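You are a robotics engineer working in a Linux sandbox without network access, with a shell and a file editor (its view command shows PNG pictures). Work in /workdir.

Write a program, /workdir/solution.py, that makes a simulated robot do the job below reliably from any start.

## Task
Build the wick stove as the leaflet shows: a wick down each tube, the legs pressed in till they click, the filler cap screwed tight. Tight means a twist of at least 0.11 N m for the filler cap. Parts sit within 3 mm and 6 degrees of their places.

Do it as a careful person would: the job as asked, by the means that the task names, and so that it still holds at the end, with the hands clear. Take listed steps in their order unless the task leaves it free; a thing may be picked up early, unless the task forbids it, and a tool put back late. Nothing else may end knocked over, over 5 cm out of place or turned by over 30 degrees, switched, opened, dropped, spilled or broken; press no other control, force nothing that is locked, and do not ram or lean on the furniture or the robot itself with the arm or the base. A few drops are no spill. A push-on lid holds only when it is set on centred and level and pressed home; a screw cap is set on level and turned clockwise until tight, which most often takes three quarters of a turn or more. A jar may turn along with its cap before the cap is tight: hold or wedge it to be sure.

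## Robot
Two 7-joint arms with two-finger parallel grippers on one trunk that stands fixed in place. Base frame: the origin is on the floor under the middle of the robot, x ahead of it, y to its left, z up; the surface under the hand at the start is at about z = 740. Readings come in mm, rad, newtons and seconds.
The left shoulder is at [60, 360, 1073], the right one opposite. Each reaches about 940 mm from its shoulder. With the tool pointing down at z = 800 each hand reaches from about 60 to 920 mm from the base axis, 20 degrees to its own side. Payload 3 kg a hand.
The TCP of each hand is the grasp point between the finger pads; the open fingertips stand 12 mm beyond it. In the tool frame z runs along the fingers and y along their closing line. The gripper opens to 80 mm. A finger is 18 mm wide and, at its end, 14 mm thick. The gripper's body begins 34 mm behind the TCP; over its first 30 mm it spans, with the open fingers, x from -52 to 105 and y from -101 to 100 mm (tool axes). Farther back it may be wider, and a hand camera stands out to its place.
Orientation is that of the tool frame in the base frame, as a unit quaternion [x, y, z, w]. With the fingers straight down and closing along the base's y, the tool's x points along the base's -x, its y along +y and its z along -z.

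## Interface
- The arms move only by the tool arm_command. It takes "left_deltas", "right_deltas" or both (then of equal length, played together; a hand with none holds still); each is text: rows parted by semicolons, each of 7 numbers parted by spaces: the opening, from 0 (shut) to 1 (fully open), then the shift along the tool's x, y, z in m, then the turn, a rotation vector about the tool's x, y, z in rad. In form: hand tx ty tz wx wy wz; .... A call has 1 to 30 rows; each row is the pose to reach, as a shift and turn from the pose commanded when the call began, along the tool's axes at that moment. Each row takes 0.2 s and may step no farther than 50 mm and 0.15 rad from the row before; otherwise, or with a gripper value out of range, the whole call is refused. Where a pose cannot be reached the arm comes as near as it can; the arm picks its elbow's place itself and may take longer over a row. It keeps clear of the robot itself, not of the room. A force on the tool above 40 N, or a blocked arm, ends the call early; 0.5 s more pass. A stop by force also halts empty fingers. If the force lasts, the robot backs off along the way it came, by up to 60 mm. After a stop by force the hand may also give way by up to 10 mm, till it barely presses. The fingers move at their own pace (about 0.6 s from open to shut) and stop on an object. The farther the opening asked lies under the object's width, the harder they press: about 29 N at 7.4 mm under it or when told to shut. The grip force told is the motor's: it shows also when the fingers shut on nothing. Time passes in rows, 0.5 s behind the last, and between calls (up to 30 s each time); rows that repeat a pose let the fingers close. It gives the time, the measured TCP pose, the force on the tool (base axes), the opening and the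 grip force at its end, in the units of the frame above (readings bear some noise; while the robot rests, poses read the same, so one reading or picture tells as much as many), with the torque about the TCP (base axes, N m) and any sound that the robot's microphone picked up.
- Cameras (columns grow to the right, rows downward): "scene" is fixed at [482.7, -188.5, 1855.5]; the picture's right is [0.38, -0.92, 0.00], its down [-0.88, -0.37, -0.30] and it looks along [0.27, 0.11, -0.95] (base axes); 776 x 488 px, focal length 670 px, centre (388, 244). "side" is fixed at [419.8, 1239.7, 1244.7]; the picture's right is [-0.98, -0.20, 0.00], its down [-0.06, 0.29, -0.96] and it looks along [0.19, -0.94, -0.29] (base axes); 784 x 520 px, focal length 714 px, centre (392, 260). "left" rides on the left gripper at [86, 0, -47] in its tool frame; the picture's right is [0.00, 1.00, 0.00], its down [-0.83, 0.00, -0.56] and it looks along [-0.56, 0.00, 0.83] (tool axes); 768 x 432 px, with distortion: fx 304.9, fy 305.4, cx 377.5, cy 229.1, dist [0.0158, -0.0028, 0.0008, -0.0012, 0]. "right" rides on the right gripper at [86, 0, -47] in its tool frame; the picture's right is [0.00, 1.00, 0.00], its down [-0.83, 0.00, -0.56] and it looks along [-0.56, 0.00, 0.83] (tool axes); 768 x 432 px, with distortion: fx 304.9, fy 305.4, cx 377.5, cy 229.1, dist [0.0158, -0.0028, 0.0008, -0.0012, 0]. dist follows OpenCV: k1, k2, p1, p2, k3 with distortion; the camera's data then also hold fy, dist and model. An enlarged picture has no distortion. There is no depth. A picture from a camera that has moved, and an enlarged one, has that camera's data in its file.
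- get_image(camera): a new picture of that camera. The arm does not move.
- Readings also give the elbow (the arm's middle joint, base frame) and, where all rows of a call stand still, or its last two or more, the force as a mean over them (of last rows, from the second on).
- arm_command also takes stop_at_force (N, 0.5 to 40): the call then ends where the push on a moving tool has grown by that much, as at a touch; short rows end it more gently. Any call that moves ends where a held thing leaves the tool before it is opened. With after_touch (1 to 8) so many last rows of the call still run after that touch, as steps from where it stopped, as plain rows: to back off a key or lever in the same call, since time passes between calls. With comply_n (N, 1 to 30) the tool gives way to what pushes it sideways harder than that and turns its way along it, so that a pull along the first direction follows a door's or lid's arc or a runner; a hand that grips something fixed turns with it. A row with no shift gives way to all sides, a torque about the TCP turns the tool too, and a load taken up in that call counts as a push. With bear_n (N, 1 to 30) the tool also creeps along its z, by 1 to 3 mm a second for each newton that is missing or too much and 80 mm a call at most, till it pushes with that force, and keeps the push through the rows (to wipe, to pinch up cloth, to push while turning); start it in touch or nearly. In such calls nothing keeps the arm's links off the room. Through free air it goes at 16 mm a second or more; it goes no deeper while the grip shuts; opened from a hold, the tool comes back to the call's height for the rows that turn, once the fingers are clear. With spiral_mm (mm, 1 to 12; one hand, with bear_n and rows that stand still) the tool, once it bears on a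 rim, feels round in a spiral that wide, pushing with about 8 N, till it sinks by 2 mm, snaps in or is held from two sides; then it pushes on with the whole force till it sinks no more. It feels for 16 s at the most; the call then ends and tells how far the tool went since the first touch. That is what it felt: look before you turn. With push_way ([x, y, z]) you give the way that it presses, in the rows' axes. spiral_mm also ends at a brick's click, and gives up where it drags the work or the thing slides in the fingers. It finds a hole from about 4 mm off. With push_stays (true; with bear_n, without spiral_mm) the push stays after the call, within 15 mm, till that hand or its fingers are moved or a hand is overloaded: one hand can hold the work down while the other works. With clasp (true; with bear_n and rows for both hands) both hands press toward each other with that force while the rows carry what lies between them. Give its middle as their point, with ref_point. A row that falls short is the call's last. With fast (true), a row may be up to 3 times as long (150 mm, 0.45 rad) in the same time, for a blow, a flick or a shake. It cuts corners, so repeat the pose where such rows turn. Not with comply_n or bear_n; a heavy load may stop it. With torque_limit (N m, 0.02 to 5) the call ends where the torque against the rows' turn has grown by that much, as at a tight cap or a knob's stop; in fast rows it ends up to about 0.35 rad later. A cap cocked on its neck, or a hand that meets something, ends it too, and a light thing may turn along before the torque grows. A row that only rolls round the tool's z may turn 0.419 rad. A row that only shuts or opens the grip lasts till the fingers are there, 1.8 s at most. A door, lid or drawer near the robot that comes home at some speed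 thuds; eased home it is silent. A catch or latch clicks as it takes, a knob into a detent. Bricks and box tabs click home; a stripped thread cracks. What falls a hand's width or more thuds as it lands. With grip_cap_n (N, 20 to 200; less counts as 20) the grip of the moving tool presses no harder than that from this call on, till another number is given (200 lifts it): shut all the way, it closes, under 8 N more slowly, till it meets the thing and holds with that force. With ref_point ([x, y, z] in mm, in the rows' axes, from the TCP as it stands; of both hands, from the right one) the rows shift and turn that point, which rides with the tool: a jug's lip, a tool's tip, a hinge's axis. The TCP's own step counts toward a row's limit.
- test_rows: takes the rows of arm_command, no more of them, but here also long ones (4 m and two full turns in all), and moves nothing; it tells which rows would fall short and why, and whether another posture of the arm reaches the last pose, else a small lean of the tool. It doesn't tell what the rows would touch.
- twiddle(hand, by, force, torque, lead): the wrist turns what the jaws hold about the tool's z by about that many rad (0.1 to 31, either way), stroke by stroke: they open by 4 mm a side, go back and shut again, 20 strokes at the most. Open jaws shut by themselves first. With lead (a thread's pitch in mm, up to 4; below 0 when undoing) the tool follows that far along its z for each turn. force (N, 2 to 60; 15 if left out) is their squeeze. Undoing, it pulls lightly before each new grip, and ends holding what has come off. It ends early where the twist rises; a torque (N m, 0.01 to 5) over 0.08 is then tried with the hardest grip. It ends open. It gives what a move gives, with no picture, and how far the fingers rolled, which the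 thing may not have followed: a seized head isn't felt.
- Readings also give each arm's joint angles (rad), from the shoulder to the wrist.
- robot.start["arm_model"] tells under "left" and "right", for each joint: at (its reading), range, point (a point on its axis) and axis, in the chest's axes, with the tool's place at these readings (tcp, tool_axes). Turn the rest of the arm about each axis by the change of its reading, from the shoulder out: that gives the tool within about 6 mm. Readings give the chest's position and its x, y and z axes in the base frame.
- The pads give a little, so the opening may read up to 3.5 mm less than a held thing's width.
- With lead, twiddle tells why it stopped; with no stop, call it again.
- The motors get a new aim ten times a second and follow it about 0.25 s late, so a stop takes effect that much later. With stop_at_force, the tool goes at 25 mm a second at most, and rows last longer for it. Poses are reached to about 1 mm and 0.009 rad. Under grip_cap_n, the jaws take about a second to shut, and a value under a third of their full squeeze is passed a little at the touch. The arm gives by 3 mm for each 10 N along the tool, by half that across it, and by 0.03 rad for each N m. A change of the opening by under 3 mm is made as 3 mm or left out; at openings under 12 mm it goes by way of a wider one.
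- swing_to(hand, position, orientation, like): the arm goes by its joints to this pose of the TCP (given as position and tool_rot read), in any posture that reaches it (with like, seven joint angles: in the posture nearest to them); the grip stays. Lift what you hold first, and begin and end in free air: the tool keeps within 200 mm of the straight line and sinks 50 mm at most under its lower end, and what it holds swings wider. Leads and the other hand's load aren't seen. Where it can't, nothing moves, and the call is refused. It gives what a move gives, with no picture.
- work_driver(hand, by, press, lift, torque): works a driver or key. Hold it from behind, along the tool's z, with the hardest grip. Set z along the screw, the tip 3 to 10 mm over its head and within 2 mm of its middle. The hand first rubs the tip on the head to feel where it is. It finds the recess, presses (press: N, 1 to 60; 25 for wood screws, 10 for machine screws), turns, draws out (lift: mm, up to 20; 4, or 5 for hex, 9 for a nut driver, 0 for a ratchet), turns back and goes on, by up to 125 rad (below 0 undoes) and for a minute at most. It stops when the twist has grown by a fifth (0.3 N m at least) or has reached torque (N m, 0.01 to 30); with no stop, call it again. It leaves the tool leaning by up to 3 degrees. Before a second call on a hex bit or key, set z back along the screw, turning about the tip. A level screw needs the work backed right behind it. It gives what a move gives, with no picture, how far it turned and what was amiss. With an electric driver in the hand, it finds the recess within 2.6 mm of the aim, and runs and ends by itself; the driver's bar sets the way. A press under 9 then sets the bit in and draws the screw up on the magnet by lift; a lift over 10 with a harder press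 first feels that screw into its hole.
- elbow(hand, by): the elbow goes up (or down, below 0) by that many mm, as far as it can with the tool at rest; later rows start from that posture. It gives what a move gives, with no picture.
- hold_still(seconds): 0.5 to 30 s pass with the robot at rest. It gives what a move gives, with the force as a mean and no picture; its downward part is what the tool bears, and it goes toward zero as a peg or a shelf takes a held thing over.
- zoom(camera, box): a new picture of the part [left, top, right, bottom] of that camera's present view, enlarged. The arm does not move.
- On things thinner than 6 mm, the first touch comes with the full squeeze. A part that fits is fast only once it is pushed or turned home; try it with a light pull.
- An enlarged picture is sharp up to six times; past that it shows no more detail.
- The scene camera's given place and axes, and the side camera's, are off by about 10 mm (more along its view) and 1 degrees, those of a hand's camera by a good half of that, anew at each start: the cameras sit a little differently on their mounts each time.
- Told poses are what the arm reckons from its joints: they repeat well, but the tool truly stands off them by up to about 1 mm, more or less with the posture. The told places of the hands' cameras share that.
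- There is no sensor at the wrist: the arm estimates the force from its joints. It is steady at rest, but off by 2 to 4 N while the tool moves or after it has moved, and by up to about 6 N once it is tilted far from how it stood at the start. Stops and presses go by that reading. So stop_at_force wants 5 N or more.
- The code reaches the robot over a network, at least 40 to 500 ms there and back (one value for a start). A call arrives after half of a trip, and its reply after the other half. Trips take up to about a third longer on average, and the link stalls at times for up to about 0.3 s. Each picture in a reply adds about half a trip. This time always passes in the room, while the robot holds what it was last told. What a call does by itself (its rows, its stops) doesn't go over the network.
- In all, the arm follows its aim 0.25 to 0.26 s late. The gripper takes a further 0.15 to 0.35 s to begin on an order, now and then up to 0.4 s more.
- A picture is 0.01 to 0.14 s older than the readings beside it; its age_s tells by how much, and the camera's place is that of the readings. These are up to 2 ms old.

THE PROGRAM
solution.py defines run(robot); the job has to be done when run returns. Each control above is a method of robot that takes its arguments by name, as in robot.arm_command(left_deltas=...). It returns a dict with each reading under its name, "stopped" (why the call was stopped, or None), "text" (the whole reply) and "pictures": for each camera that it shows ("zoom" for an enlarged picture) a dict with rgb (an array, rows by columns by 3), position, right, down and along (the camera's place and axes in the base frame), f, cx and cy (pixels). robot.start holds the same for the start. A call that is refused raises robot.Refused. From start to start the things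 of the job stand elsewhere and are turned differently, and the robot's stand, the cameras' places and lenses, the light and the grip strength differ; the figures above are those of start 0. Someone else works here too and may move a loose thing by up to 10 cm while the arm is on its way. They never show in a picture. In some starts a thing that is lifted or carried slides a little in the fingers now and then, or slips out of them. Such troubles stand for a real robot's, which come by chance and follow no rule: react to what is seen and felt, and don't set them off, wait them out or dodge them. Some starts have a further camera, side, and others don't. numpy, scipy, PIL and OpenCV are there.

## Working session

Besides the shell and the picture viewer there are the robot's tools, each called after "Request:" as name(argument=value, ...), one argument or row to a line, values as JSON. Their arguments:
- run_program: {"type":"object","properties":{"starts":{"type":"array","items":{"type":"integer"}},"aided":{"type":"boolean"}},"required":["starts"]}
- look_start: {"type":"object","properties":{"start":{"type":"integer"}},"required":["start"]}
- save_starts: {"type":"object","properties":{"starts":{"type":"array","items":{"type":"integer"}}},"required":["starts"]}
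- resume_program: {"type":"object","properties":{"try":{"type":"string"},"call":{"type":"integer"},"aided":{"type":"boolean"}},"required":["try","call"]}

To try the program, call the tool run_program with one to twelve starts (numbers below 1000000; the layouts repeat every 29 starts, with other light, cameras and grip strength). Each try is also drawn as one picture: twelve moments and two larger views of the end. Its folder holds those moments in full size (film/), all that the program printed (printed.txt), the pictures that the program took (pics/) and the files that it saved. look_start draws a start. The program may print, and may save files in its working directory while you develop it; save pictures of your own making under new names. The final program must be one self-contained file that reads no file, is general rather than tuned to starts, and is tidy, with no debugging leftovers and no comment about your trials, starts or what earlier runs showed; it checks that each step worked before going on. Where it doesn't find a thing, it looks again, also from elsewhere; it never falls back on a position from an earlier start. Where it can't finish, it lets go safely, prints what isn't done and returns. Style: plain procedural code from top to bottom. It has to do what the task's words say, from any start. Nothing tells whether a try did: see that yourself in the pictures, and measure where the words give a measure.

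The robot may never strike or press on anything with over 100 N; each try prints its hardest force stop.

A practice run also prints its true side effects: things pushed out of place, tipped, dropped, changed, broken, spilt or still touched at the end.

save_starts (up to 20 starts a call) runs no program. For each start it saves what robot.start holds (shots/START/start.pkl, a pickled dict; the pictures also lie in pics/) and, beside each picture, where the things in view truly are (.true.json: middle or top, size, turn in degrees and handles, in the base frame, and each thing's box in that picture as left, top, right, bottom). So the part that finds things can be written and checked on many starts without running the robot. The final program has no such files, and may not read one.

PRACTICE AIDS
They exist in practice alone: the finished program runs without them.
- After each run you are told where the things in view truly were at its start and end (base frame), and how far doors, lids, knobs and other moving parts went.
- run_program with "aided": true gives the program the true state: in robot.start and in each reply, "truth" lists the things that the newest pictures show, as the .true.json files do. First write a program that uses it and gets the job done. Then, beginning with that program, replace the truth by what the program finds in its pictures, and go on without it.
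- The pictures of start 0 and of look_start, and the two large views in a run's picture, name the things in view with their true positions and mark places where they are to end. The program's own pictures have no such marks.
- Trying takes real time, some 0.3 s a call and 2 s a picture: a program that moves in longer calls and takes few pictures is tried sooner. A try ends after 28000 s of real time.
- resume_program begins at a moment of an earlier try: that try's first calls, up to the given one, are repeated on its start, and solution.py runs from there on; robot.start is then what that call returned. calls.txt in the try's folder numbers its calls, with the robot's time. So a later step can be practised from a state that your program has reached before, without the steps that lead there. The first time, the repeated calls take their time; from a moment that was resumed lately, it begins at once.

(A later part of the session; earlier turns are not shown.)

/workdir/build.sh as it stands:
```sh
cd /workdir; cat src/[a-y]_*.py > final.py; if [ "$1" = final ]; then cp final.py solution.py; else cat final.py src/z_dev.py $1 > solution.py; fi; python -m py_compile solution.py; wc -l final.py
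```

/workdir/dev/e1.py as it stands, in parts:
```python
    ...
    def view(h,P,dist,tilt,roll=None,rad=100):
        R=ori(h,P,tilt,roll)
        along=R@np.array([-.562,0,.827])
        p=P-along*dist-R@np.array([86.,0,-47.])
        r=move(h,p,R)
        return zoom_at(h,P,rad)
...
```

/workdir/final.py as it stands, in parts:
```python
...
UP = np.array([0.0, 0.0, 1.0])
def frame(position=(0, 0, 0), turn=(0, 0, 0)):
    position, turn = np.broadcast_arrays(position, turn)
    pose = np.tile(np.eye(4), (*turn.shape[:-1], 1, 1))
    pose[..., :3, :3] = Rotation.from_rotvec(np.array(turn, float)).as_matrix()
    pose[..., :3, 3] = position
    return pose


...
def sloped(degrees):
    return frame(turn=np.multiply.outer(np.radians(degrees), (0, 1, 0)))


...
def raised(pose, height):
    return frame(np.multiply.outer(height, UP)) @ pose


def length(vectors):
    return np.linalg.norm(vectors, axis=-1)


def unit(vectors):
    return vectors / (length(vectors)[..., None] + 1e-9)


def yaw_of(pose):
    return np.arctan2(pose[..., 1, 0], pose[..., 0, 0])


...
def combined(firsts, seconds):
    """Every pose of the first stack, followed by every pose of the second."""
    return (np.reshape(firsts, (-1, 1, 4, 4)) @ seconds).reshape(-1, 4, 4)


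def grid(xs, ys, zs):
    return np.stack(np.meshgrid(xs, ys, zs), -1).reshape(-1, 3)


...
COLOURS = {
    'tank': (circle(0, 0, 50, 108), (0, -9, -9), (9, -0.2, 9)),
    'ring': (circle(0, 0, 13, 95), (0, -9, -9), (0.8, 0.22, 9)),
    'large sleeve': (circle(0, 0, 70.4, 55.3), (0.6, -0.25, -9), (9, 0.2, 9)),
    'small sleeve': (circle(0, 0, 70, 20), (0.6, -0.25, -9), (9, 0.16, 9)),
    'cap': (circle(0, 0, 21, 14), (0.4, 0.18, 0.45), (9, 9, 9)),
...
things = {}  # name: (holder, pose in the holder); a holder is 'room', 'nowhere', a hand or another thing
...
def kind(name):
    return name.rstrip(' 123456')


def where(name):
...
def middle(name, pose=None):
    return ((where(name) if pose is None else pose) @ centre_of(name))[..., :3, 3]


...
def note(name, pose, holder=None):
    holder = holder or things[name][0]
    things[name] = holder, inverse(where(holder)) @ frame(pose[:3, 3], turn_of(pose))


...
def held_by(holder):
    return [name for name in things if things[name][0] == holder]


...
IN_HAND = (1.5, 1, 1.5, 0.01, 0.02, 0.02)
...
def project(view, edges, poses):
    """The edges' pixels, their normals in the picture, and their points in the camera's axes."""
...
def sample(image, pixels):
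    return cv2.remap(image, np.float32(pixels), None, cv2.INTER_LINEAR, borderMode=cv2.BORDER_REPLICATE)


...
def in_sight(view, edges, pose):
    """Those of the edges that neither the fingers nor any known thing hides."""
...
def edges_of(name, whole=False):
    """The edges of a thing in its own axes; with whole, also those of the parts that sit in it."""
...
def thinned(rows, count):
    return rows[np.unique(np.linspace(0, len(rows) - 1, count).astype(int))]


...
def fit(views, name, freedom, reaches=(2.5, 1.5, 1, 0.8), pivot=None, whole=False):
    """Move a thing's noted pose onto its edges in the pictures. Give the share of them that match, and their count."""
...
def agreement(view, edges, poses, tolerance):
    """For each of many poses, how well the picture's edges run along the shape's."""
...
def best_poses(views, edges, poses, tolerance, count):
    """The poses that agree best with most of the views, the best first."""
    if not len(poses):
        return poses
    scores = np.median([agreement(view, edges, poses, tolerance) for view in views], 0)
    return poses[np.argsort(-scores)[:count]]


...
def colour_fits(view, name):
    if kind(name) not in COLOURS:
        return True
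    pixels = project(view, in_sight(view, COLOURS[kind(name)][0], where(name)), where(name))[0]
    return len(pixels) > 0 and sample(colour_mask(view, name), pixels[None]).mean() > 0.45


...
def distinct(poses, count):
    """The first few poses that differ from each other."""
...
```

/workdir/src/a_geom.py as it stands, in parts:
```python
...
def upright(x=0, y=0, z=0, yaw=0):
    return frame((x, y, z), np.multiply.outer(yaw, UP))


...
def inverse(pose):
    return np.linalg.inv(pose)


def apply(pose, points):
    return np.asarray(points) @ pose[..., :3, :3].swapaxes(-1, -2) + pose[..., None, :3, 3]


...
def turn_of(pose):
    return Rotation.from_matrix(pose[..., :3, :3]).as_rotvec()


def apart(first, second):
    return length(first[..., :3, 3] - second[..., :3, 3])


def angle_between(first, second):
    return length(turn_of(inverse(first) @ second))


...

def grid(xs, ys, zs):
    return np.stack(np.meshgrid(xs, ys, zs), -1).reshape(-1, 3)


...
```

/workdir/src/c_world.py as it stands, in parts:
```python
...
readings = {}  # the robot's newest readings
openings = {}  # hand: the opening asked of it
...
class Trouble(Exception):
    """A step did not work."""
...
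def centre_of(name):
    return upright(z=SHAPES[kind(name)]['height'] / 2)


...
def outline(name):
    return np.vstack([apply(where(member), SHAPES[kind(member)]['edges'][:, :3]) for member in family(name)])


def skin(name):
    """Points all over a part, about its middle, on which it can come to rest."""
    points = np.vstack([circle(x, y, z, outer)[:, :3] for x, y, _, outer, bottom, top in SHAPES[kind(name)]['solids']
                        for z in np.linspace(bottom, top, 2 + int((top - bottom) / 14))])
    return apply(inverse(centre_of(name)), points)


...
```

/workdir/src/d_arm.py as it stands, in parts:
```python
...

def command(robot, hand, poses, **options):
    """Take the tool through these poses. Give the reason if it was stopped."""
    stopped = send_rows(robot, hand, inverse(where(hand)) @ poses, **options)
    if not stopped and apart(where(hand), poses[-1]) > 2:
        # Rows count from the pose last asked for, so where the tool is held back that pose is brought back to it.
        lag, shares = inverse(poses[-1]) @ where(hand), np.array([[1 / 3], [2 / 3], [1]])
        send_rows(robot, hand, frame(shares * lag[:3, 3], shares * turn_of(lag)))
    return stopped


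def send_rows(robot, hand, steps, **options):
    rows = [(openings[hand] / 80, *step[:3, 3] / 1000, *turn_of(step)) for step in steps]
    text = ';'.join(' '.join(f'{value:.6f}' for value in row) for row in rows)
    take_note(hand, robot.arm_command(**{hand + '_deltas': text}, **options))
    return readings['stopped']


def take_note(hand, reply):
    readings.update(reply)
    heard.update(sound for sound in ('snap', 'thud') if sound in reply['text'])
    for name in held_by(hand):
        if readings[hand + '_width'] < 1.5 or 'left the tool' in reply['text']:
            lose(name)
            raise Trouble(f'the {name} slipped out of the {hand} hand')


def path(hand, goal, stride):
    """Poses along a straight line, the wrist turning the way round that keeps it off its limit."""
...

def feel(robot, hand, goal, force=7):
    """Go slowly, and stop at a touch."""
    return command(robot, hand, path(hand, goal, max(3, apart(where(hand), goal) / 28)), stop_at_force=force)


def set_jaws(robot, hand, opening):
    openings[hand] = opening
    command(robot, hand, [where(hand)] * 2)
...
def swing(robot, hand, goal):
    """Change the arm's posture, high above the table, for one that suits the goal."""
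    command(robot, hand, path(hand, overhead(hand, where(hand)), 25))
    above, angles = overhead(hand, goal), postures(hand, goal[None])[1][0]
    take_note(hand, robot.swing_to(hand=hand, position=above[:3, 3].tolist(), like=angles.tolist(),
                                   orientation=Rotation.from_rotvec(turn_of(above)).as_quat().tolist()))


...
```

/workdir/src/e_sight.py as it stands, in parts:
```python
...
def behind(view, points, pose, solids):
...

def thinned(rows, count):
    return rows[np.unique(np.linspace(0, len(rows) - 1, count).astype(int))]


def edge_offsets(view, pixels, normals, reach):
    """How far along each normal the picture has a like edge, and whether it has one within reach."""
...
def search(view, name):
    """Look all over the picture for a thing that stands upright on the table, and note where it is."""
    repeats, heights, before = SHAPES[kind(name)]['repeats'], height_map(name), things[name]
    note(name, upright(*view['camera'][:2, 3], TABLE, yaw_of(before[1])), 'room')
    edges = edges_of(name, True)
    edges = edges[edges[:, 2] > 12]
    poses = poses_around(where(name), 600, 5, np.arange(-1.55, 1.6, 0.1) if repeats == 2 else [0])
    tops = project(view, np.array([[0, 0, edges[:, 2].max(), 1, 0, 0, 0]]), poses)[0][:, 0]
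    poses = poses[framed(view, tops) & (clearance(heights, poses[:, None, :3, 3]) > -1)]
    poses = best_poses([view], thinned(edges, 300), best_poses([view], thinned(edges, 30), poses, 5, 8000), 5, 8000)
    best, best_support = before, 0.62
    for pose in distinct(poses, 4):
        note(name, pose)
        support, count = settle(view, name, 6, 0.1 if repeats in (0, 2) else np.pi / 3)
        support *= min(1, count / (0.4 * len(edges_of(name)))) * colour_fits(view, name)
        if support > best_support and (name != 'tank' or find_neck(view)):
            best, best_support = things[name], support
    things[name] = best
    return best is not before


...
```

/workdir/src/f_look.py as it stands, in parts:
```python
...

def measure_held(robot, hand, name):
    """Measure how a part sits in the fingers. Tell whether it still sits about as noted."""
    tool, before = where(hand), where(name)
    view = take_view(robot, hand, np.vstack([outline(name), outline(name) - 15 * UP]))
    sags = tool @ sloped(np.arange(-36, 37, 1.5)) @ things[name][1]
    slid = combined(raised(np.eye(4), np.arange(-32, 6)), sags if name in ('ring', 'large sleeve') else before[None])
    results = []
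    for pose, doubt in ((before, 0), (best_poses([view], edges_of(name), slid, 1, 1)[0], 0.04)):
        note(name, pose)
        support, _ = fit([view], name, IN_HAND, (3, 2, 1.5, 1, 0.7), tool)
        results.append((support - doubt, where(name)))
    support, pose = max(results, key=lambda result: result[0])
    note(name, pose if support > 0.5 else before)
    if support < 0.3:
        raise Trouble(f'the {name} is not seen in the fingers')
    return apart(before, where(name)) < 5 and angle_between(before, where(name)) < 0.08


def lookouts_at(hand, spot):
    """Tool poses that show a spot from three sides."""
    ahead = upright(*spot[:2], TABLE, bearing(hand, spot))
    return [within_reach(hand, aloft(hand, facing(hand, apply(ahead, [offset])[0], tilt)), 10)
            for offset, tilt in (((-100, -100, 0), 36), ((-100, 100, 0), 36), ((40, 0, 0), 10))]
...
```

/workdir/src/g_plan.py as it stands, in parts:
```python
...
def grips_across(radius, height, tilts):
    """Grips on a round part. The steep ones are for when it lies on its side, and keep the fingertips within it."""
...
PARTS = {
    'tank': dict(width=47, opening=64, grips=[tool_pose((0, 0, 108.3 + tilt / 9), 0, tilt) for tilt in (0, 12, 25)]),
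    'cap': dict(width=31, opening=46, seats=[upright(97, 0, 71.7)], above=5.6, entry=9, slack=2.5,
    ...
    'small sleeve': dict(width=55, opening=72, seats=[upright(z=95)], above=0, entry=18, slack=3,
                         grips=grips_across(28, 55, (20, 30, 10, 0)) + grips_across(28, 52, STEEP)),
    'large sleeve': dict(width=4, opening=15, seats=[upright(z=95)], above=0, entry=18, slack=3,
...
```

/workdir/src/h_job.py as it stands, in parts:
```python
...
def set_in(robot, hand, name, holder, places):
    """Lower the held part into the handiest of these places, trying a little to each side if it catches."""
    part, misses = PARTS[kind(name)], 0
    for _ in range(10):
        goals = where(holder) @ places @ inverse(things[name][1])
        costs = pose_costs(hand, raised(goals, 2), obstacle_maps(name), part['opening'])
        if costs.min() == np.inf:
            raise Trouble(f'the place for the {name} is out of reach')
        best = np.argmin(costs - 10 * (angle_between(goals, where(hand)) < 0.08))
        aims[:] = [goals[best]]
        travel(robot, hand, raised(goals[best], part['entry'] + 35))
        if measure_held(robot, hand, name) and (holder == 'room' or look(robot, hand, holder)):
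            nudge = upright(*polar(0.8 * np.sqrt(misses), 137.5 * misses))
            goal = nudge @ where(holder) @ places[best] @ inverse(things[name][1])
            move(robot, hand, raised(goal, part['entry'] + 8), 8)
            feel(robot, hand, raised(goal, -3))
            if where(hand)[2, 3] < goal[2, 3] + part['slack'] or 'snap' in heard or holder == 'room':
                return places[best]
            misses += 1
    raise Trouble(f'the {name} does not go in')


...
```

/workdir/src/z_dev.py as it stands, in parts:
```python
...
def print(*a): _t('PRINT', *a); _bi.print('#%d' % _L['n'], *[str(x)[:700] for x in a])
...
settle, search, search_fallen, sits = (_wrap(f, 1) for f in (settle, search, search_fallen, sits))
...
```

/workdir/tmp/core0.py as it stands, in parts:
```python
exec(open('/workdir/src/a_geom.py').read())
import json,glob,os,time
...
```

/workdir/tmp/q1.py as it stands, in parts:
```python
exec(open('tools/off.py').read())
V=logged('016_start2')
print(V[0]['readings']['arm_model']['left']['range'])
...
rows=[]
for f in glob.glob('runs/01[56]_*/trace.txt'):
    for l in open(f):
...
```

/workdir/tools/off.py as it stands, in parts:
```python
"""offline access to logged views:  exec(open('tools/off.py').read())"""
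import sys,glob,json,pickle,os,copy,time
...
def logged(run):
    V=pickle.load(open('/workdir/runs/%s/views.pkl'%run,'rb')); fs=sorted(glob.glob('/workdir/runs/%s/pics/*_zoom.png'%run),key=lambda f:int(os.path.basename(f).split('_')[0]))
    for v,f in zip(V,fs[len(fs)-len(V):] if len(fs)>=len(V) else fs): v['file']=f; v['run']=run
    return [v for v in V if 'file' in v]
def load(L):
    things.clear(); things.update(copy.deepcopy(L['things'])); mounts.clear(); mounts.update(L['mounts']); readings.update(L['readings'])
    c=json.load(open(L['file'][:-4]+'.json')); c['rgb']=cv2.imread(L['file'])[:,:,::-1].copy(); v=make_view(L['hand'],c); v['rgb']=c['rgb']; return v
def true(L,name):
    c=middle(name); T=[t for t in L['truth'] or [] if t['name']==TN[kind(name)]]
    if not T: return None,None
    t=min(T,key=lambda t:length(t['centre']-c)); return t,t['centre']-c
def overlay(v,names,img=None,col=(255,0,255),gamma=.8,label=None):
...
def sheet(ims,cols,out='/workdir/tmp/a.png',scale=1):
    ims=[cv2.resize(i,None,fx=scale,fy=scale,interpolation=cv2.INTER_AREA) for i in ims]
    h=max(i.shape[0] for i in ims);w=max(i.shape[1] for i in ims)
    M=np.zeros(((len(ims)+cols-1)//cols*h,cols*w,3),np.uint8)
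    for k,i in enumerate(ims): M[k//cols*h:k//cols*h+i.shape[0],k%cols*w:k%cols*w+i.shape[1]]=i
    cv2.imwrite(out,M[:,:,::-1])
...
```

View /workdir/tmp/a.png

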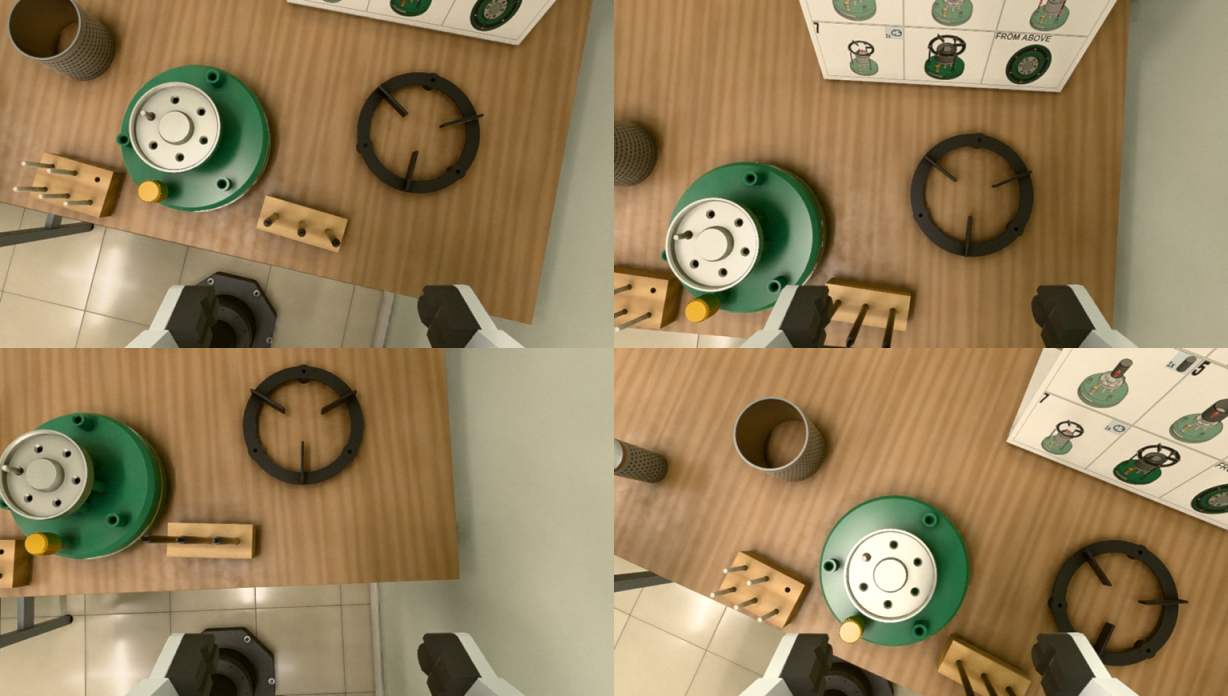

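```bash
cd /workdir && cat > tmp/q2.py <<'EOF'
exec(open('tools/off.py').read())
V=logged('016_start2')
_s=settle
def settle(view,name,*a):
    p0=middle(name); r=_s(view,name,*a); print('  cand',p0,middle(name),np.degrees(yaw_of(where(name))).round(),r,len(edges_of(name)),colour_fits(view,name))
    if length(middle(name)[:2]-(811,-387))<10:
        px=project(view,COLOURS['ring'][0],where(name))[0]; l,rr,y=sample(view['tones'],px[None])[0].T; print(np.median(l)/np.median(view['tones'][...,0]),np.median(rr/l),np.median(y/l))
    return r
for L in V:
    if L['n'] in (181,187,195):
        v=load(L); print(search(v,'ring'))
        l,rr,y=np.median(v['tones'].reshape(-1,3),0); print('pic',rr/l,y/l)
EOF
python tmp/q2.py
```

```text
  cand [ 642.87 -137.99  755.5 ] [ 637.48 -140.82  755.5 ] -6.0 (np.float64(0.2532894736842105), 304) 604 False
  cand [ 747.87 -277.99  755.5 ] [ 744.42 -279.17  755.5 ] -0.0 (np.float64(0.17590361445783131), 415) 604 False
  cand [ 657.87 -152.99  755.5 ] [ 664.54 -148.74  755.5 ] 15.0 (np.float64(0.2777777777777778), 270) 604 False
  cand [857.87 -12.99 755.5 ] [852.95 -11.32 755.5 ] 2.0 (np.float64(0.13306451612903225), 248) 604 False
False
pic 0.30806848 0.3256724
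  cand [854.55 -18.35 755.5 ] [850.48 -21.37 755.5 ] 1.0 (np.float64(0.1), 260) 604 False
  cand [859.55 -33.35 755.5 ] [855.4  -28.34 755.5 ] 1.0 (np.float64(0.17625899280575538), 278) 604 False
  cand [ 929.55 -383.35  755.5 ] [ 932.68 -389.67  755.5 ] 0.0 (np.float64(0.24449877750611246), 409) 604 False
  cand [ 914.55 -403.35  755.5 ] [ 917.   -402.94  755.5 ] 1.0 (np.float64(0.21867321867321868), 407) 604 False
False
pic 0.30208334 0.3166667
  cand [ 654.98 -145.38  755.5 ] [ 661.64 -152.61  755.5 ] 12.0 (np.float64(0.16546762589928057), 278) 604 False
  cand [ 639.98 -125.38  755.5 ] [ 637.97 -122.43  755.5 ] -6.0 (np.float64(0.08333333333333333), 228) 604 False
  cand [ 639.98 -140.38  755.5 ] [ 637.23 -143.64  755.5 ] -5.0 (np.float64(0.23778501628664495), 307) 604 False
  cand [ 749.98 -280.38  755.5 ] [ 751.82 -278.37  755.5 ] -2.0 (np.float64(0.13480392156862744), 408) 604 False
False
pic 0.1516854 0.2588764
```

```bash
cd /workdir && cat > tools/ed.py <<'EOF'
def sub(f, a, b):
    f = '/workdir/src/' + f if '/' not in f else f
    s = open(f).read(); assert s.count(a) == 1, (f, a, s.count(a)); open(f, 'w').write(s.replace(a, b))
def swap(f, name, new):
    """replace a top-level function"""
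    import re
    f = '/workdir/src/' + f; s = open(f).read()
    m = re.search(r'^def %s\(.*?(?=\n\n\n|\n\Z)' % name, s, re.S | re.M); assert m, name
    open(f, 'w').write(s[:m.start()] + new.strip('\n') + s[m.end():])
EOF
python - <<'EOF'
exec(open('/workdir/tools/ed.py').read())
sub('e_sight.py', '''    edges = edges[edges[:, 2] > 12]
''', '''    concentric = abs((edges[:, :2] * edges[:, 3:5]).sum(1)) < 1
    edges = edges[(edges[:, 2] > 12) & (concentric | (repeats == 2))]
''')
EOF
python tmp/q2.py | grep -v "False$" ; grep "measure_held small" runs/016_*/trace.txt runs/015*/trace.txt | cut -c6-130 | sed 's/trace.txt//; s/  */ /g; s/measure_held small sleeve//'
cat > tmp/q3.py <<'EOF'
exec(open('tools/off.py').read())
ims=[]
for run,ns in (('016_start2',(415,419,426)),('016_start0',None)):
  for L in logged(run):
    if (ns and L['n'] in ns) or (not ns and L['things']['small sleeve'][0]=='left' and 'measure_held' in L['stack'] and len(ims)<4):
        v=load(L); ims.append(overlay(v,['small sleeve'],label=str(L['n'])))
sheet(ims,4,scale=.7)
EOF
python tmp/q3.py
```

```text
  cand [ 812.87 -382.99  755.5 ] [ 812.65 -384.78  755.5 ] 57.0 (np.float64(0.9024390243902439), 410) 604 True
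0.35840082 0.09742415 0.3253791
  cand [ 792.87 -377.99  755.5 ] [ 799.43 -380.15  755.5 ] 61.0 (np.float64(0.3276699029126214), 412) 604 True
True
pic 0.30806848 0.3256724
  cand [ 814.55 -383.35  755.5 ] [ 812.44 -385.74  755.5 ] 57.0 (np.float64(0.8776978417266187), 417) 604 True
0.3582673 0.10124295 0.30271515
  cand [ 824.55 -368.35  755.5 ] [ 818.38 -375.84  755.5 ] 52.0 (np.float64(0.2961165048543689), 412) 604 True
True
pic 0.30208334 0.3166667
  cand [ 809.98 -385.38  755.5 ] [ 812.05 -385.15  755.5 ] 57.0 (np.float64(0.9399038461538461), 416) 604 True
0.36420736 0.10076734 0.287849
  cand [ 794.98 -370.38  755.5 ] [ 801.07 -377.35  755.5 ] -55.0 (np.float64(0.3292079207920792), 404) 604 True
True
pic 0.1516854 0.2588764
016_start0/:286 529.0  1.0 at [825.0, 435.0, 938.0] tilt 0 true-est [0.0, -0.2, -0.4] ti
016_start0/:289 534.1  1.0 at [782.0, -62.0, 924.0] tilt 0 true-est [0.6, -0.4, -0.4] ti
016_start2/:415 769.5  0.0 at [699.0, 453.0, 962.0] tilt 1 true-est [-4.7, 1.0, -4.1] ti
016_start2/:419 775.3  1.0 at [715.0, -22.0, 925.0] tilt 1 true-est [-5.8, 0.7, -5.6] ti
016_start2/:426 783.4  1.0 at [714.0, -21.0, 924.0] tilt 0 true-est [-5.9, 1.2, -5.4] ti
016_start2/:433 791.4  1.0 at [713.0, -22.0, 924.0] tilt 0 true-est [-5.0, 0.6, -5.0] ti
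016_start2/:440 799.5  1.0 at [711.0, -21.0, 923.0] tilt 0 true-est [-4.1, -0.1, -3.6] t
016_start2/:447 807.5  1.0 at [711.0, -21.0, 924.0] tilt 1 true-est [-3.4, 0.4, -4.1] ti
016_start2/:454 816.0  1.0 at [714.0, -22.0, 925.0] tilt 1 true-est [-3.8, 0.8, -3.9] ti
016_start2/:461 824.3  1.0 at [712.0, -21.0, 924.0] tilt 2 true-est [-3.0, 0.4, -3.9] ti
016_start2/:468 832.8  1.0 at [713.0, -21.0, 924.0] tilt 1 true-est [-2.2, 0.6, -2.9] ti
016_start2/:475 840.7  1.0 at [714.0, -21.0, 924.0] tilt 0 true-est [-2.7, 0.4, -3.9] ti
016_start2/:482 849.0  1.0 at [712.0, -21.0, 923.0] tilt 2 true-est [-2.8, 0.3, -2.7] ti
016_start2/:489 860.4  1.0 at [721.0, 280.0, 829.0] tilt 0 true-est [-2.2, 0.9, -2.8] ti
016_start2/:575 1028.2  1.0 at [680.0, 201.0, 968.0] tilt 90 true-est [0.4, 0.9, -0.5] ti
016_start2/:580 1035.7  1.0 at [641.0, 320.0, 822.0] tilt 90 true-est [0.8, 0.8, -0.6] ti
016_start2/:628 1127.2  1.0 at [638.0, 323.0, 964.0] tilt 90 true-est [-0.2, -0.1, 0.1] t
016_start2/:633 1136.1  1.0 at [714.0, -21.0, 923.0] tilt 0 true-est [-0.4, -0.1, -0.3] t
016_start30/:247 502.0  1.0 at [658.0, 377.0, 938.0] tilt 0 true-est [-0.1, -0.1, -0.4] 
016_start30/:250 507.4  1.0 at [694.0, -109.0, 924.0] tilt 0 true-est [0.7, 0.3, -0.2] t
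016_start5/:264 507.9  1.0 at [632.0, 408.0, 938.0] tilt 0 true-est [-0.2, 0.1, -0.1] ti
016_start5/:268 513.9  1.0 at [783.0, -3.0, 924.0] tilt 0 true-est [-0.2, 0.1, -0.1] til
015_start0/:600 1215.1  1.0 at [826.0, 437.0, 938.0] tilt 0 true-est [0.4, -0.6, -0.7] ti
015_start0/:603 1220.2  1.0 at [788.0, -68.0, 924.0] tilt 0 true-est [0.2, -0.5, -0.1] ti
```

View /workdir/tmp/a.png

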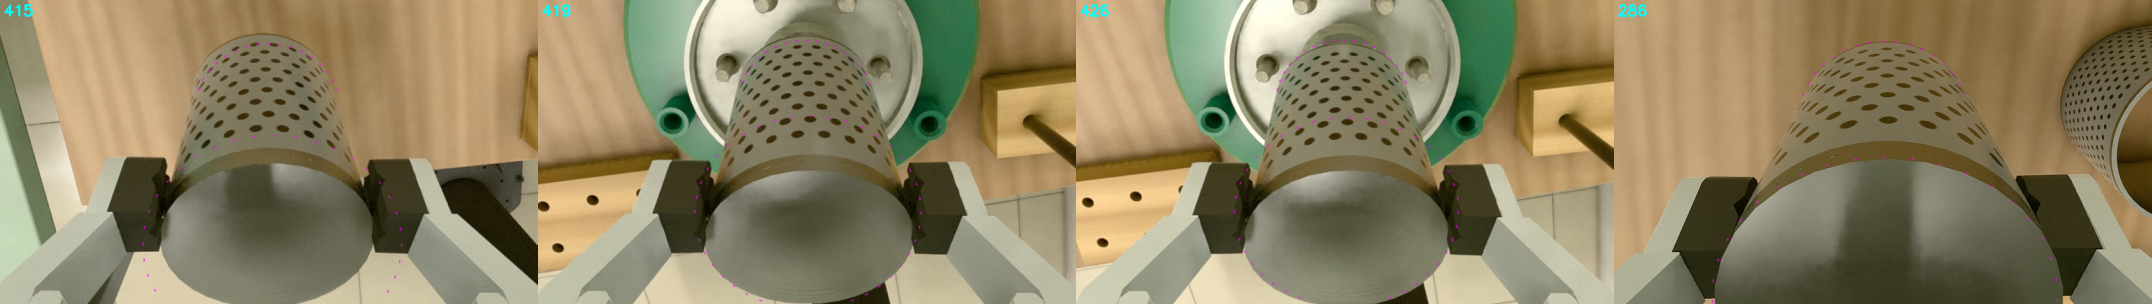

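```bash
cd /workdir && cat tmp/h2.py | head -40; cat > tmp/h3.py <<'EOF'
exec(open('tools/off.py').read())
def take_view(robot,hand,points=None): return V
def mh(robot, hand, name):
    tool, before = where(hand), where(name)
    view = take_view(robot, hand)
    edges = thinned(in_sight(view, edges_of(name), before), 80)
    shifts = grid(np.arange(-9, 9.1, 1.5), 0, np.arange(-33, 5, 1.5)) @ np.array([unit(np.cross(tool[:3, 1], UP)), UP, UP])
    slid = combined(frame(shifts), tool @ sloped(np.arange(-36, 37, 2)) @ things[name][1])
    results = []
    for pose in [before, *distinct(best_poses([view], edges, slid, 1.5, 500), 2)]:
        note(name, pose)
        support, n = fit([view], name, IN_HAND, (2, 1.5, 1, 0.7), tool)
        e = in_sight(view, edges_of(name), where(name))
        a = agreement(view, e, where(name)[None], 0.7)[0] if len(e) else 0
        t,er=true(L,name)
        results.append((round(support,2), n, round(float(a),2), round(length(er),1), round(abs(t['tilt']-np.degrees(np.arccos(where(name)[2,2].clip(-1,1)))))))
    return results
for run in sys.argv[1:]:
  for L in logged(run):
    if 'measure_held' in L['stack']:
        V=load(L); name=held_by(L['hand'])[0]
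        if true(L,name)[0] is None or (kind(name)=='wick' and name!='wick 1') or name in('leg 2','leg 3'): continue
        t0=time.time(); r=mh(None,L['hand'],name); print(L['n'],name[:7],' | '.join('%.2f %d a%.2f e%.1f t%d'%x for x in r))
EOF
python tmp/h3.py 016_start2
```

```text
exec(open('tools/off.py').read())
import collections
R=collections.defaultdict(list)
for run in ['013_start1']+['014_start%d'%s for s in (2,3,4,5,7,8,9)]:
    V=logged(run)
    for i,L in enumerate(V):
        if not L['tag']: continue
        name,tag=L['tag']
        if tag=='over':
            v=load(L); T0=where(name); t,e0=true(L,name); take_view=lambda *a:v
            try: ok=measure_held(None,v['hand'],name)
            except Trouble as e: print(run,e)
            sup=fit([v],name,(0,)*6,(.7,))[0]
            t,e1=true(L,name); T=where(name); H=upright(yaw=yaw_of(where(v['hand'])))[:3,:3]
            R['held '+kind(name)].append([sup*10,ok,*(e1@H),np.degrees(np.arccos(min(1,T[2,2])))])
            if kind(name) in('wick',) and run!='014_start7':
                v=load(V[i+1]); settle(v,'tank',9,.1); k=int(name[-1])
                if k<6:
                    n='wick %d'%(k+1); things[n]='tank',upright(*TUBES[k],50); sup,c=fit([v],n,IN_SEAT); R['empty'].append([sup*10,c])
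        if tag=='left':
            v=load(L); fit([v],'tank',ON_TABLE)
            if name=='cap': things[name]='tank',upright(97,0,71.7)
            if name=='ring': things[name]='tank',upright(z=168.3)
            T0=where(name); sup,c=fit([v],name,IN_SEAT); T=where(name); t,e=true(L,name)
            R['seat '+kind(name)].append([sup*10,c,*(middle(name)-middle(name,T0)),*e,np.degrees(np.arccos(min(1,T[2,2])))])
np.set_printoptions(precision=1)
for k,r in sorted(R.items()): print(k,len(r)); print(np.percentile(np.array(r,float),[0,50,100],axis=0))
76 cap 0.97 63 a0.77 e1.2 t0 | 0.89 61 a0.76 e1.9 t2 | 0.49 65 a0.46 e6.6 t36
80 cap 1.00 63 a0.78 e0.8 t1 | 1.00 63 a0.78 e0.8 t1 | 0.52 60 a0.41 e5.5 t35
167 wick 1 0.90 59 a0.65 e0.8 t0 | 0.74 54 a0.55 e18.8 t36 | 0.89 54 a0.70 e18.5 t30
170 wick 1 0.97 59 a0.65 e0.9 t0 | 0.75 28 a0.60 e18.3 t36 | 0.93 54 a0.69 e17.5 t30
415 small s 0.25 44 a0.14 e15.4 t12 | 0.95 56 a0.83 e1.6 t0 | 0.30 46 a0.24 e16.4 t2
419 small s 0.70 53 a0.50 e7.9 t12 | 0.84 55 a0.65 e1.8 t4 | 0.56 61 a0.35 e7.2 t2
426 small s 0.80 54 a0.50 e8.1 t11 | 0.89 56 a0.65 e2.0 t3 | 0.45 60 a0.29 e8.8 t4
433 small s 0.76 54 a0.45 e8.0 t9 | 0.91 53 a0.64 e1.5 t4 | 0.48 58 a0.32 e7.5 t4
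440 small s 0.70 53 a0.45 e6.8 t7 | 0.92 53 a0.66 e1.3 t3 | 0.47 55 a0.39 e5.3 t4
447 small s 0.74 50 a0.43 e5.3 t5 | 0.94 52 a0.75 e1.1 t0 | 0.46 54 a0.30 e7.5 t6
454 small s 0.70 50 a0.40 e5.6 t6 | 0.96 52 a0.76 e0.5 t1 | 0.65 49 a0.49 e6.4 t3
461 small s 0.72 50 a0.45 e5.2 t2 | 0.98 49 a0.74 e1.0 t1 | 0.48 60 a0.32 e5.5 t8
468 small s 0.75 48 a0.49 e3.6 t4 | 0.94 49 a0.71 e1.1 t0 | 0.62 48 a0.50 e8.6 t1
475 small s 0.77 47 a0.46 e4.7 t6 | 0.98 49 a0.72 e0.8 t1 | 0.65 48 a0.55 e7.3 t2
482 small s 0.74 47 a0.46 e3.8 t1 | 0.92 49 a0.73 e0.8 t0 | 0.62 34 a0.59 e17.0 t22
489 small s 0.76 45 a0.56 e3.7 t5 | 0.98 48 a0.82 e1.0 t0 | 0.68 28 a0.57 e19.4 t19
575 small s 0.92 83 a0.81 e1.1 t0 | 0.82 84 a0.80 e1.4 t0 | 0.56 99 a0.45 e26.8 t27
580 small s 0.88 84 a0.78 e1.3 t0 | 0.88 84 a0.78 e1.3 t0 | 0.51 102 a0.45 e36.1 t27
628 small s 0.95 21 a0.77 e0.2 t0 | 0.67 61 a0.53 e27.0 t5 | 0.86 21 a0.79 e0.7 t1
633 small s 0.90 21 a0.76 e0.5 t0 | 0.95 22 a0.78 e1.0 t1 | 0.65 86 a0.56 e5.4 t8
673 large s 0.83 121 a0.80 e0.4 t1 | 0.83 121 a0.80 e0.4 t1 | 0.40 117 a0.31 e9.8 t6
676 large s 0.81 118 a0.80 e0.7 t1 | 0.83 119 a0.77 e0.5 t0 | 0.44 117 a0.34 e9.0 t6
715 leg 1 0.98 49 a0.83 e0.5 t0 | 0.80 79 a0.70 e20.7 t8 | 0.94 65 a0.66 e7.7 t6
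718 leg 1 0.98 49 a0.86 e0.8 t0 | 0.84 80 a0.69 e23.6 t4 | 0.93 60 a0.80 e10.0 t2
911 ring 0.97 154 a0.84 e1.6 t0 | 0.97 154 a0.84 e1.6 t0 | 0.42 138 a0.39 e9.9 t11
913 ring 0.90 150 a0.81 e1.9 t0 | 0.90 150 a0.81 e1.9 t0 | 0.34 174 a0.32 e9.2 t11
```

```bash
cd /workdir && python - <<'EOF'
exec(open('/workdir/tools/ed.py').read())
swap('f_look.py', 'measure_held', '''
def measure_held(robot, hand, name):
    """Measure how a part sits in the fingers, where it may slide and swing. Tell whether it sits about as noted."""
    tool, before = where(hand), where(name)
    view = take_view(robot, hand, np.vstack([outline(name), outline(name) - 15 * UP]))
    shifts = apply(upright(yaw=yaw_of(tool)), grid(np.arange(-9, 10, 1.5), 0, np.arange(-33, 5, 1.5)))
    slid = combined(frame(shifts), tool @ sloped(np.arange(-36, 37, 2)) @ things[name][1])
    edges = in_sight(view, edges_of(name), before)
    if len(edges) < 12:
        return True
    results = []
    for pose, doubt in ((before, 0), (best_poses([view], thinned(edges, 80), slid, 1.5, 1)[0], 0.08)):
        note(name, pose)
        support, _ = fit([view], name, IN_HAND, (2.5, 1.5, 1, 0.7), tool)
        score = support + agreement(view, edges, where(name)[None], 0.7)[0] - 0.6 * angle_between(before, where(name))
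        results.append((score - doubt, support, where(name)))
    _, support, pose = max(results, key=lambda result: result[0])
    note(name, pose if support > 0.5 else before)
    if support < 0.3:
        raise Trouble(f'the {name} is not seen in the fingers')
    return apart(before, where(name)) < 5 and angle_between(before, where(name)) < 0.08
''')
swap('d_arm.py', 'command', '''
def command(robot, hand, poses, **options):
    """Take the tool through these poses. Give the reason if it was stopped."""
    rows = [(openings[hand] / 80, *step[:3, 3] / 1000, *turn_of(step)) for step in inverse(where(hand)) @ poses]
    text = ';'.join(' '.join(f'{value:.6f}' for value in row) for row in rows)
    take_note(hand, robot.arm_command(**{hand + '_deltas': text}, **options))
    return readings['stopped']
''')
s=open('/workdir/src/d_arm.py').read()
i=s.index('def send_rows'); j=s.index('def take_note'); open('/workdir/src/d_arm.py','w').write(s[:i]+s[j:])
swap('d_arm.py', 'feel', '''
def feel(robot, hand, goal, force=7):
    """Go slowly, stop at a touch, and leave no push behind."""
    stopped = command(robot, hand, path(hand, goal, max(3, apart(where(hand), goal) / 28)), stop_at_force=force)
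    if not stopped and apart(where(hand), goal) > 2:
        command(robot, hand, [frame((where(hand) - goal)[:3, 3]) @ where(hand)])
''')
sub('g_plan.py', '108.3 + tilt / 9', '109.3 + tilt / 9')
sub('g_plan.py', "grips_across(28, 55, (20, 30, 10, 0))", "grips_across(28, 50, (20, 30, 10, 0))")
sub('c_world.py', "    return apply(inverse(centre_of(name)), points)", "    return apply(inverse(centre_of(name)), thinned(points, 400))")
s=open('/workdir/src/e_sight.py').read()
t='''def thinned(rows, count):
    return rows[np.unique(np.linspace(0, len(rows) - 1, count).astype(int))]


'''
open('/workdir/src/e_sight.py','w').write(s.replace(t,''))
sub('a_geom.py','def grid(', t+'def grid(')
EOF
cat > tmp/h4.py <<'EOF'
exec(open('tools/off.py').read())
import collections
R=collections.defaultdict(list)
for run in sys.argv[1:]:
    for L in logged(run):
        if 'measure_held' in L.get('stack',[]) or (L['tag'] and L['tag'][1]=='over'):
            v=load(L); name=held_by(L['hand'])[0]; take_view=lambda *a:v
            if true(L,name)[0] is None: continue
            try: ok=measure_held(None,v['hand'],name)
            except Trouble as e: print(run,e)
            t,e=true(L,name); H=upright(yaw=yaw_of(where(v['hand'])))[:3,:3]
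            dt=abs(t['tilt']-np.degrees(np.arccos(where(name)[2,2].clip(-1,1))))
            R[kind(name)].append([*(e@H),dt])
            if length(e)>2.5+(name=='ring') or dt>3.5: print(run,L['n'],name,ok,e,dt.round())
np.set_printoptions(precision=1)
for k,r in sorted(R.items()): print(k,len(r),*np.percentile(np.array(r,float),[0,50,100],axis=0))
EOF
python tmp/h4.py 014_start5 014_start3 016_start2 016_start5 016_start30; bash build.sh
```

```text
014_start5 261 leg 1 False [13.54 -0.87  8.64] 6.0
016_start2 419 small sleeve False [-1.03 -0.09 -1.37] 4.0
016_start2 433 small sleeve False [-0.59 -0.22 -1.33] 4.0
cap 8 [-0.6 -0.3 -1.   0.4] [-0.2  0.1 -0.6  0.6] [0.8 0.4 0.9 0.9]
large sleeve 8 [-0.7 -0.2 -1.6  0.3] [-0.   0.1 -0.8  0.5] [0.2 0.5 0.2 0.7]
leg 24 [-0.8 -0.9 -1.7  0. ] [-0.1  0.1 -0.4  0.2] [13.5  0.9  8.6  6. ]
ring 7 [-2.  -1.3 -0.6  0.1] [-1.1  1.6  0.   0.3] [-0.8  2.1  0.6  0.4]
small sleeve 22 [-1.2 -0.8 -1.5  0. ] [ 0.4  0.  -0.2  0.4] [1.4 0.5 0.8 4.1]
wick 48 [-0.7 -0.6 -0.8  0.1] [0.3 0.1 0.1 0.2] [1.1 0.7 2.  1.8]
1327 final.py
```

View /workdir/runs/016_start2/film.png

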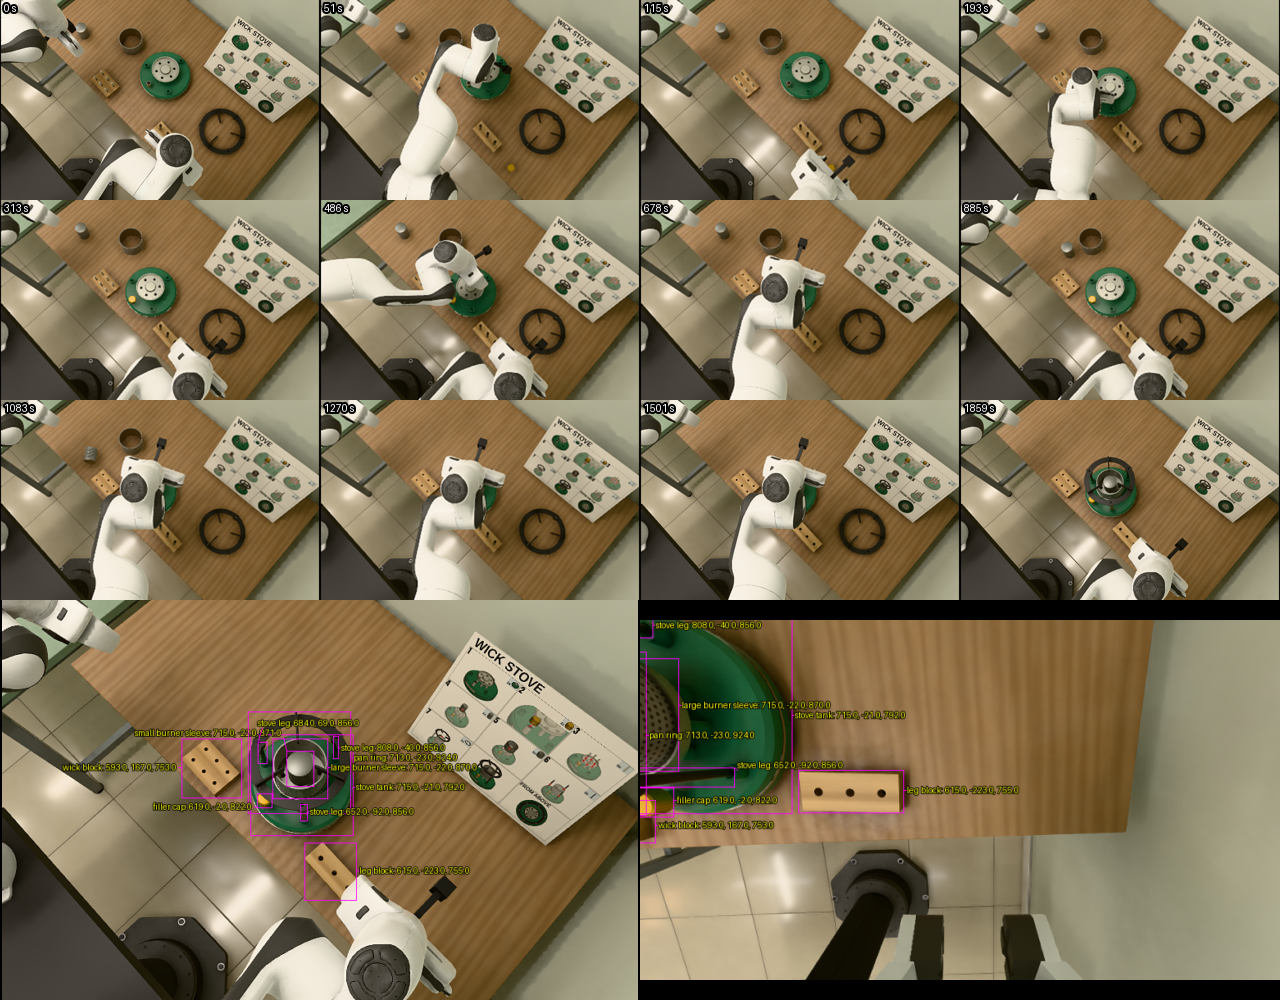

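```bash
cd /workdir && python - <<'EOF'
exec(open('/workdir/tools/ed.py').read())
swap('f_look.py', 'measure_held', '''
def measure_held(robot, hand, name):
    """Measure how a part sits in the fingers, where it may slide and swing. Tell whether it sits about as noted."""
    tool, before = where(hand), where(name)
    view = take_view(robot, hand, np.vstack([outline(name), outline(name) - 15 * UP]))
    edges, results = in_sight(view, edges_of(name), before), []
    if len(edges) < 12:
        return True
    sinks = np.arange(-33, 5, 1.5)
    shifts = frame(apply(upright(yaw=yaw_of(tool)), grid(np.arange(-9, 10, 1.5), 0, sinks)))
    swung = combined(shifts, tool @ sloped(np.arange(-36, 37, 2)) @ things[name][1])
    for poses, doubt in ((before[None], 0), (raised(before, sinks), 0.06), (swung, 0.12)):
        note(name, best_poses([view], thinned(edges, 80), poses, 1.2, 1)[0])
        support, _ = fit([view], name, IN_HAND, (2.5, 1.5, 1, 0.7), tool)
        score = support + agreement(view, edges, where(name)[None], 0.7)[0] - 0.6 * angle_between(before, where(name))
        results.append((score - doubt, support, where(name)))
    _, support, pose = max(results, key=lambda result: result[0])
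    note(name, pose if support > 0.5 else before)
    if support < 0.3:
        raise Trouble(f'the {name} is not seen in the fingers')
    return apart(before, where(name)) < 5 and angle_between(before, where(name)) < 0.08
''')
sub('h_job.py', "    for _ in range(10):\n        goals", "    for _ in range(8):\n        goals")
EOF
python tmp/h4.py 014_start5 016_start2 016_start5; bash build.sh
```

```text
016_start2 419 small sleeve False [-1.03 -0.09 -1.37] 4.0
016_start2 433 small sleeve False [-0.59 -0.22 -1.33] 4.0
cap 5 [-0.6 -0.3 -1.   0.4] [-0.1  0.4 -0.7  0.5] [ 0.2  0.4 -0.1  0.8]
large sleeve 5 [-0.3 -0.2 -1.6  0.3] [ 0.1  0.4 -0.6  0.6] [0.2 0.5 0.2 0.7]
leg 15 [-0.5 -0.4 -1.7  0. ] [-0.   0.5 -0.4  0.2] [0.8 0.8 0.7 0.4]
ring 4 [-1.4 -1.3 -0.6  0.2] [-0.9  0.4 -0.1  0.2] [-0.8  2.1  0.   0.4]
small sleeve 19 [-1.2 -0.8 -1.5  0. ] [ 0.4  0.1 -0.3  0.2] [1.4 0.5 0.8 4.1]
wick 30 [-0.6 -0.4 -0.8  0.1] [0.3 0.2 0.  0.3] [0.9 0.7 0.5 1.1]
1327 final.py
```

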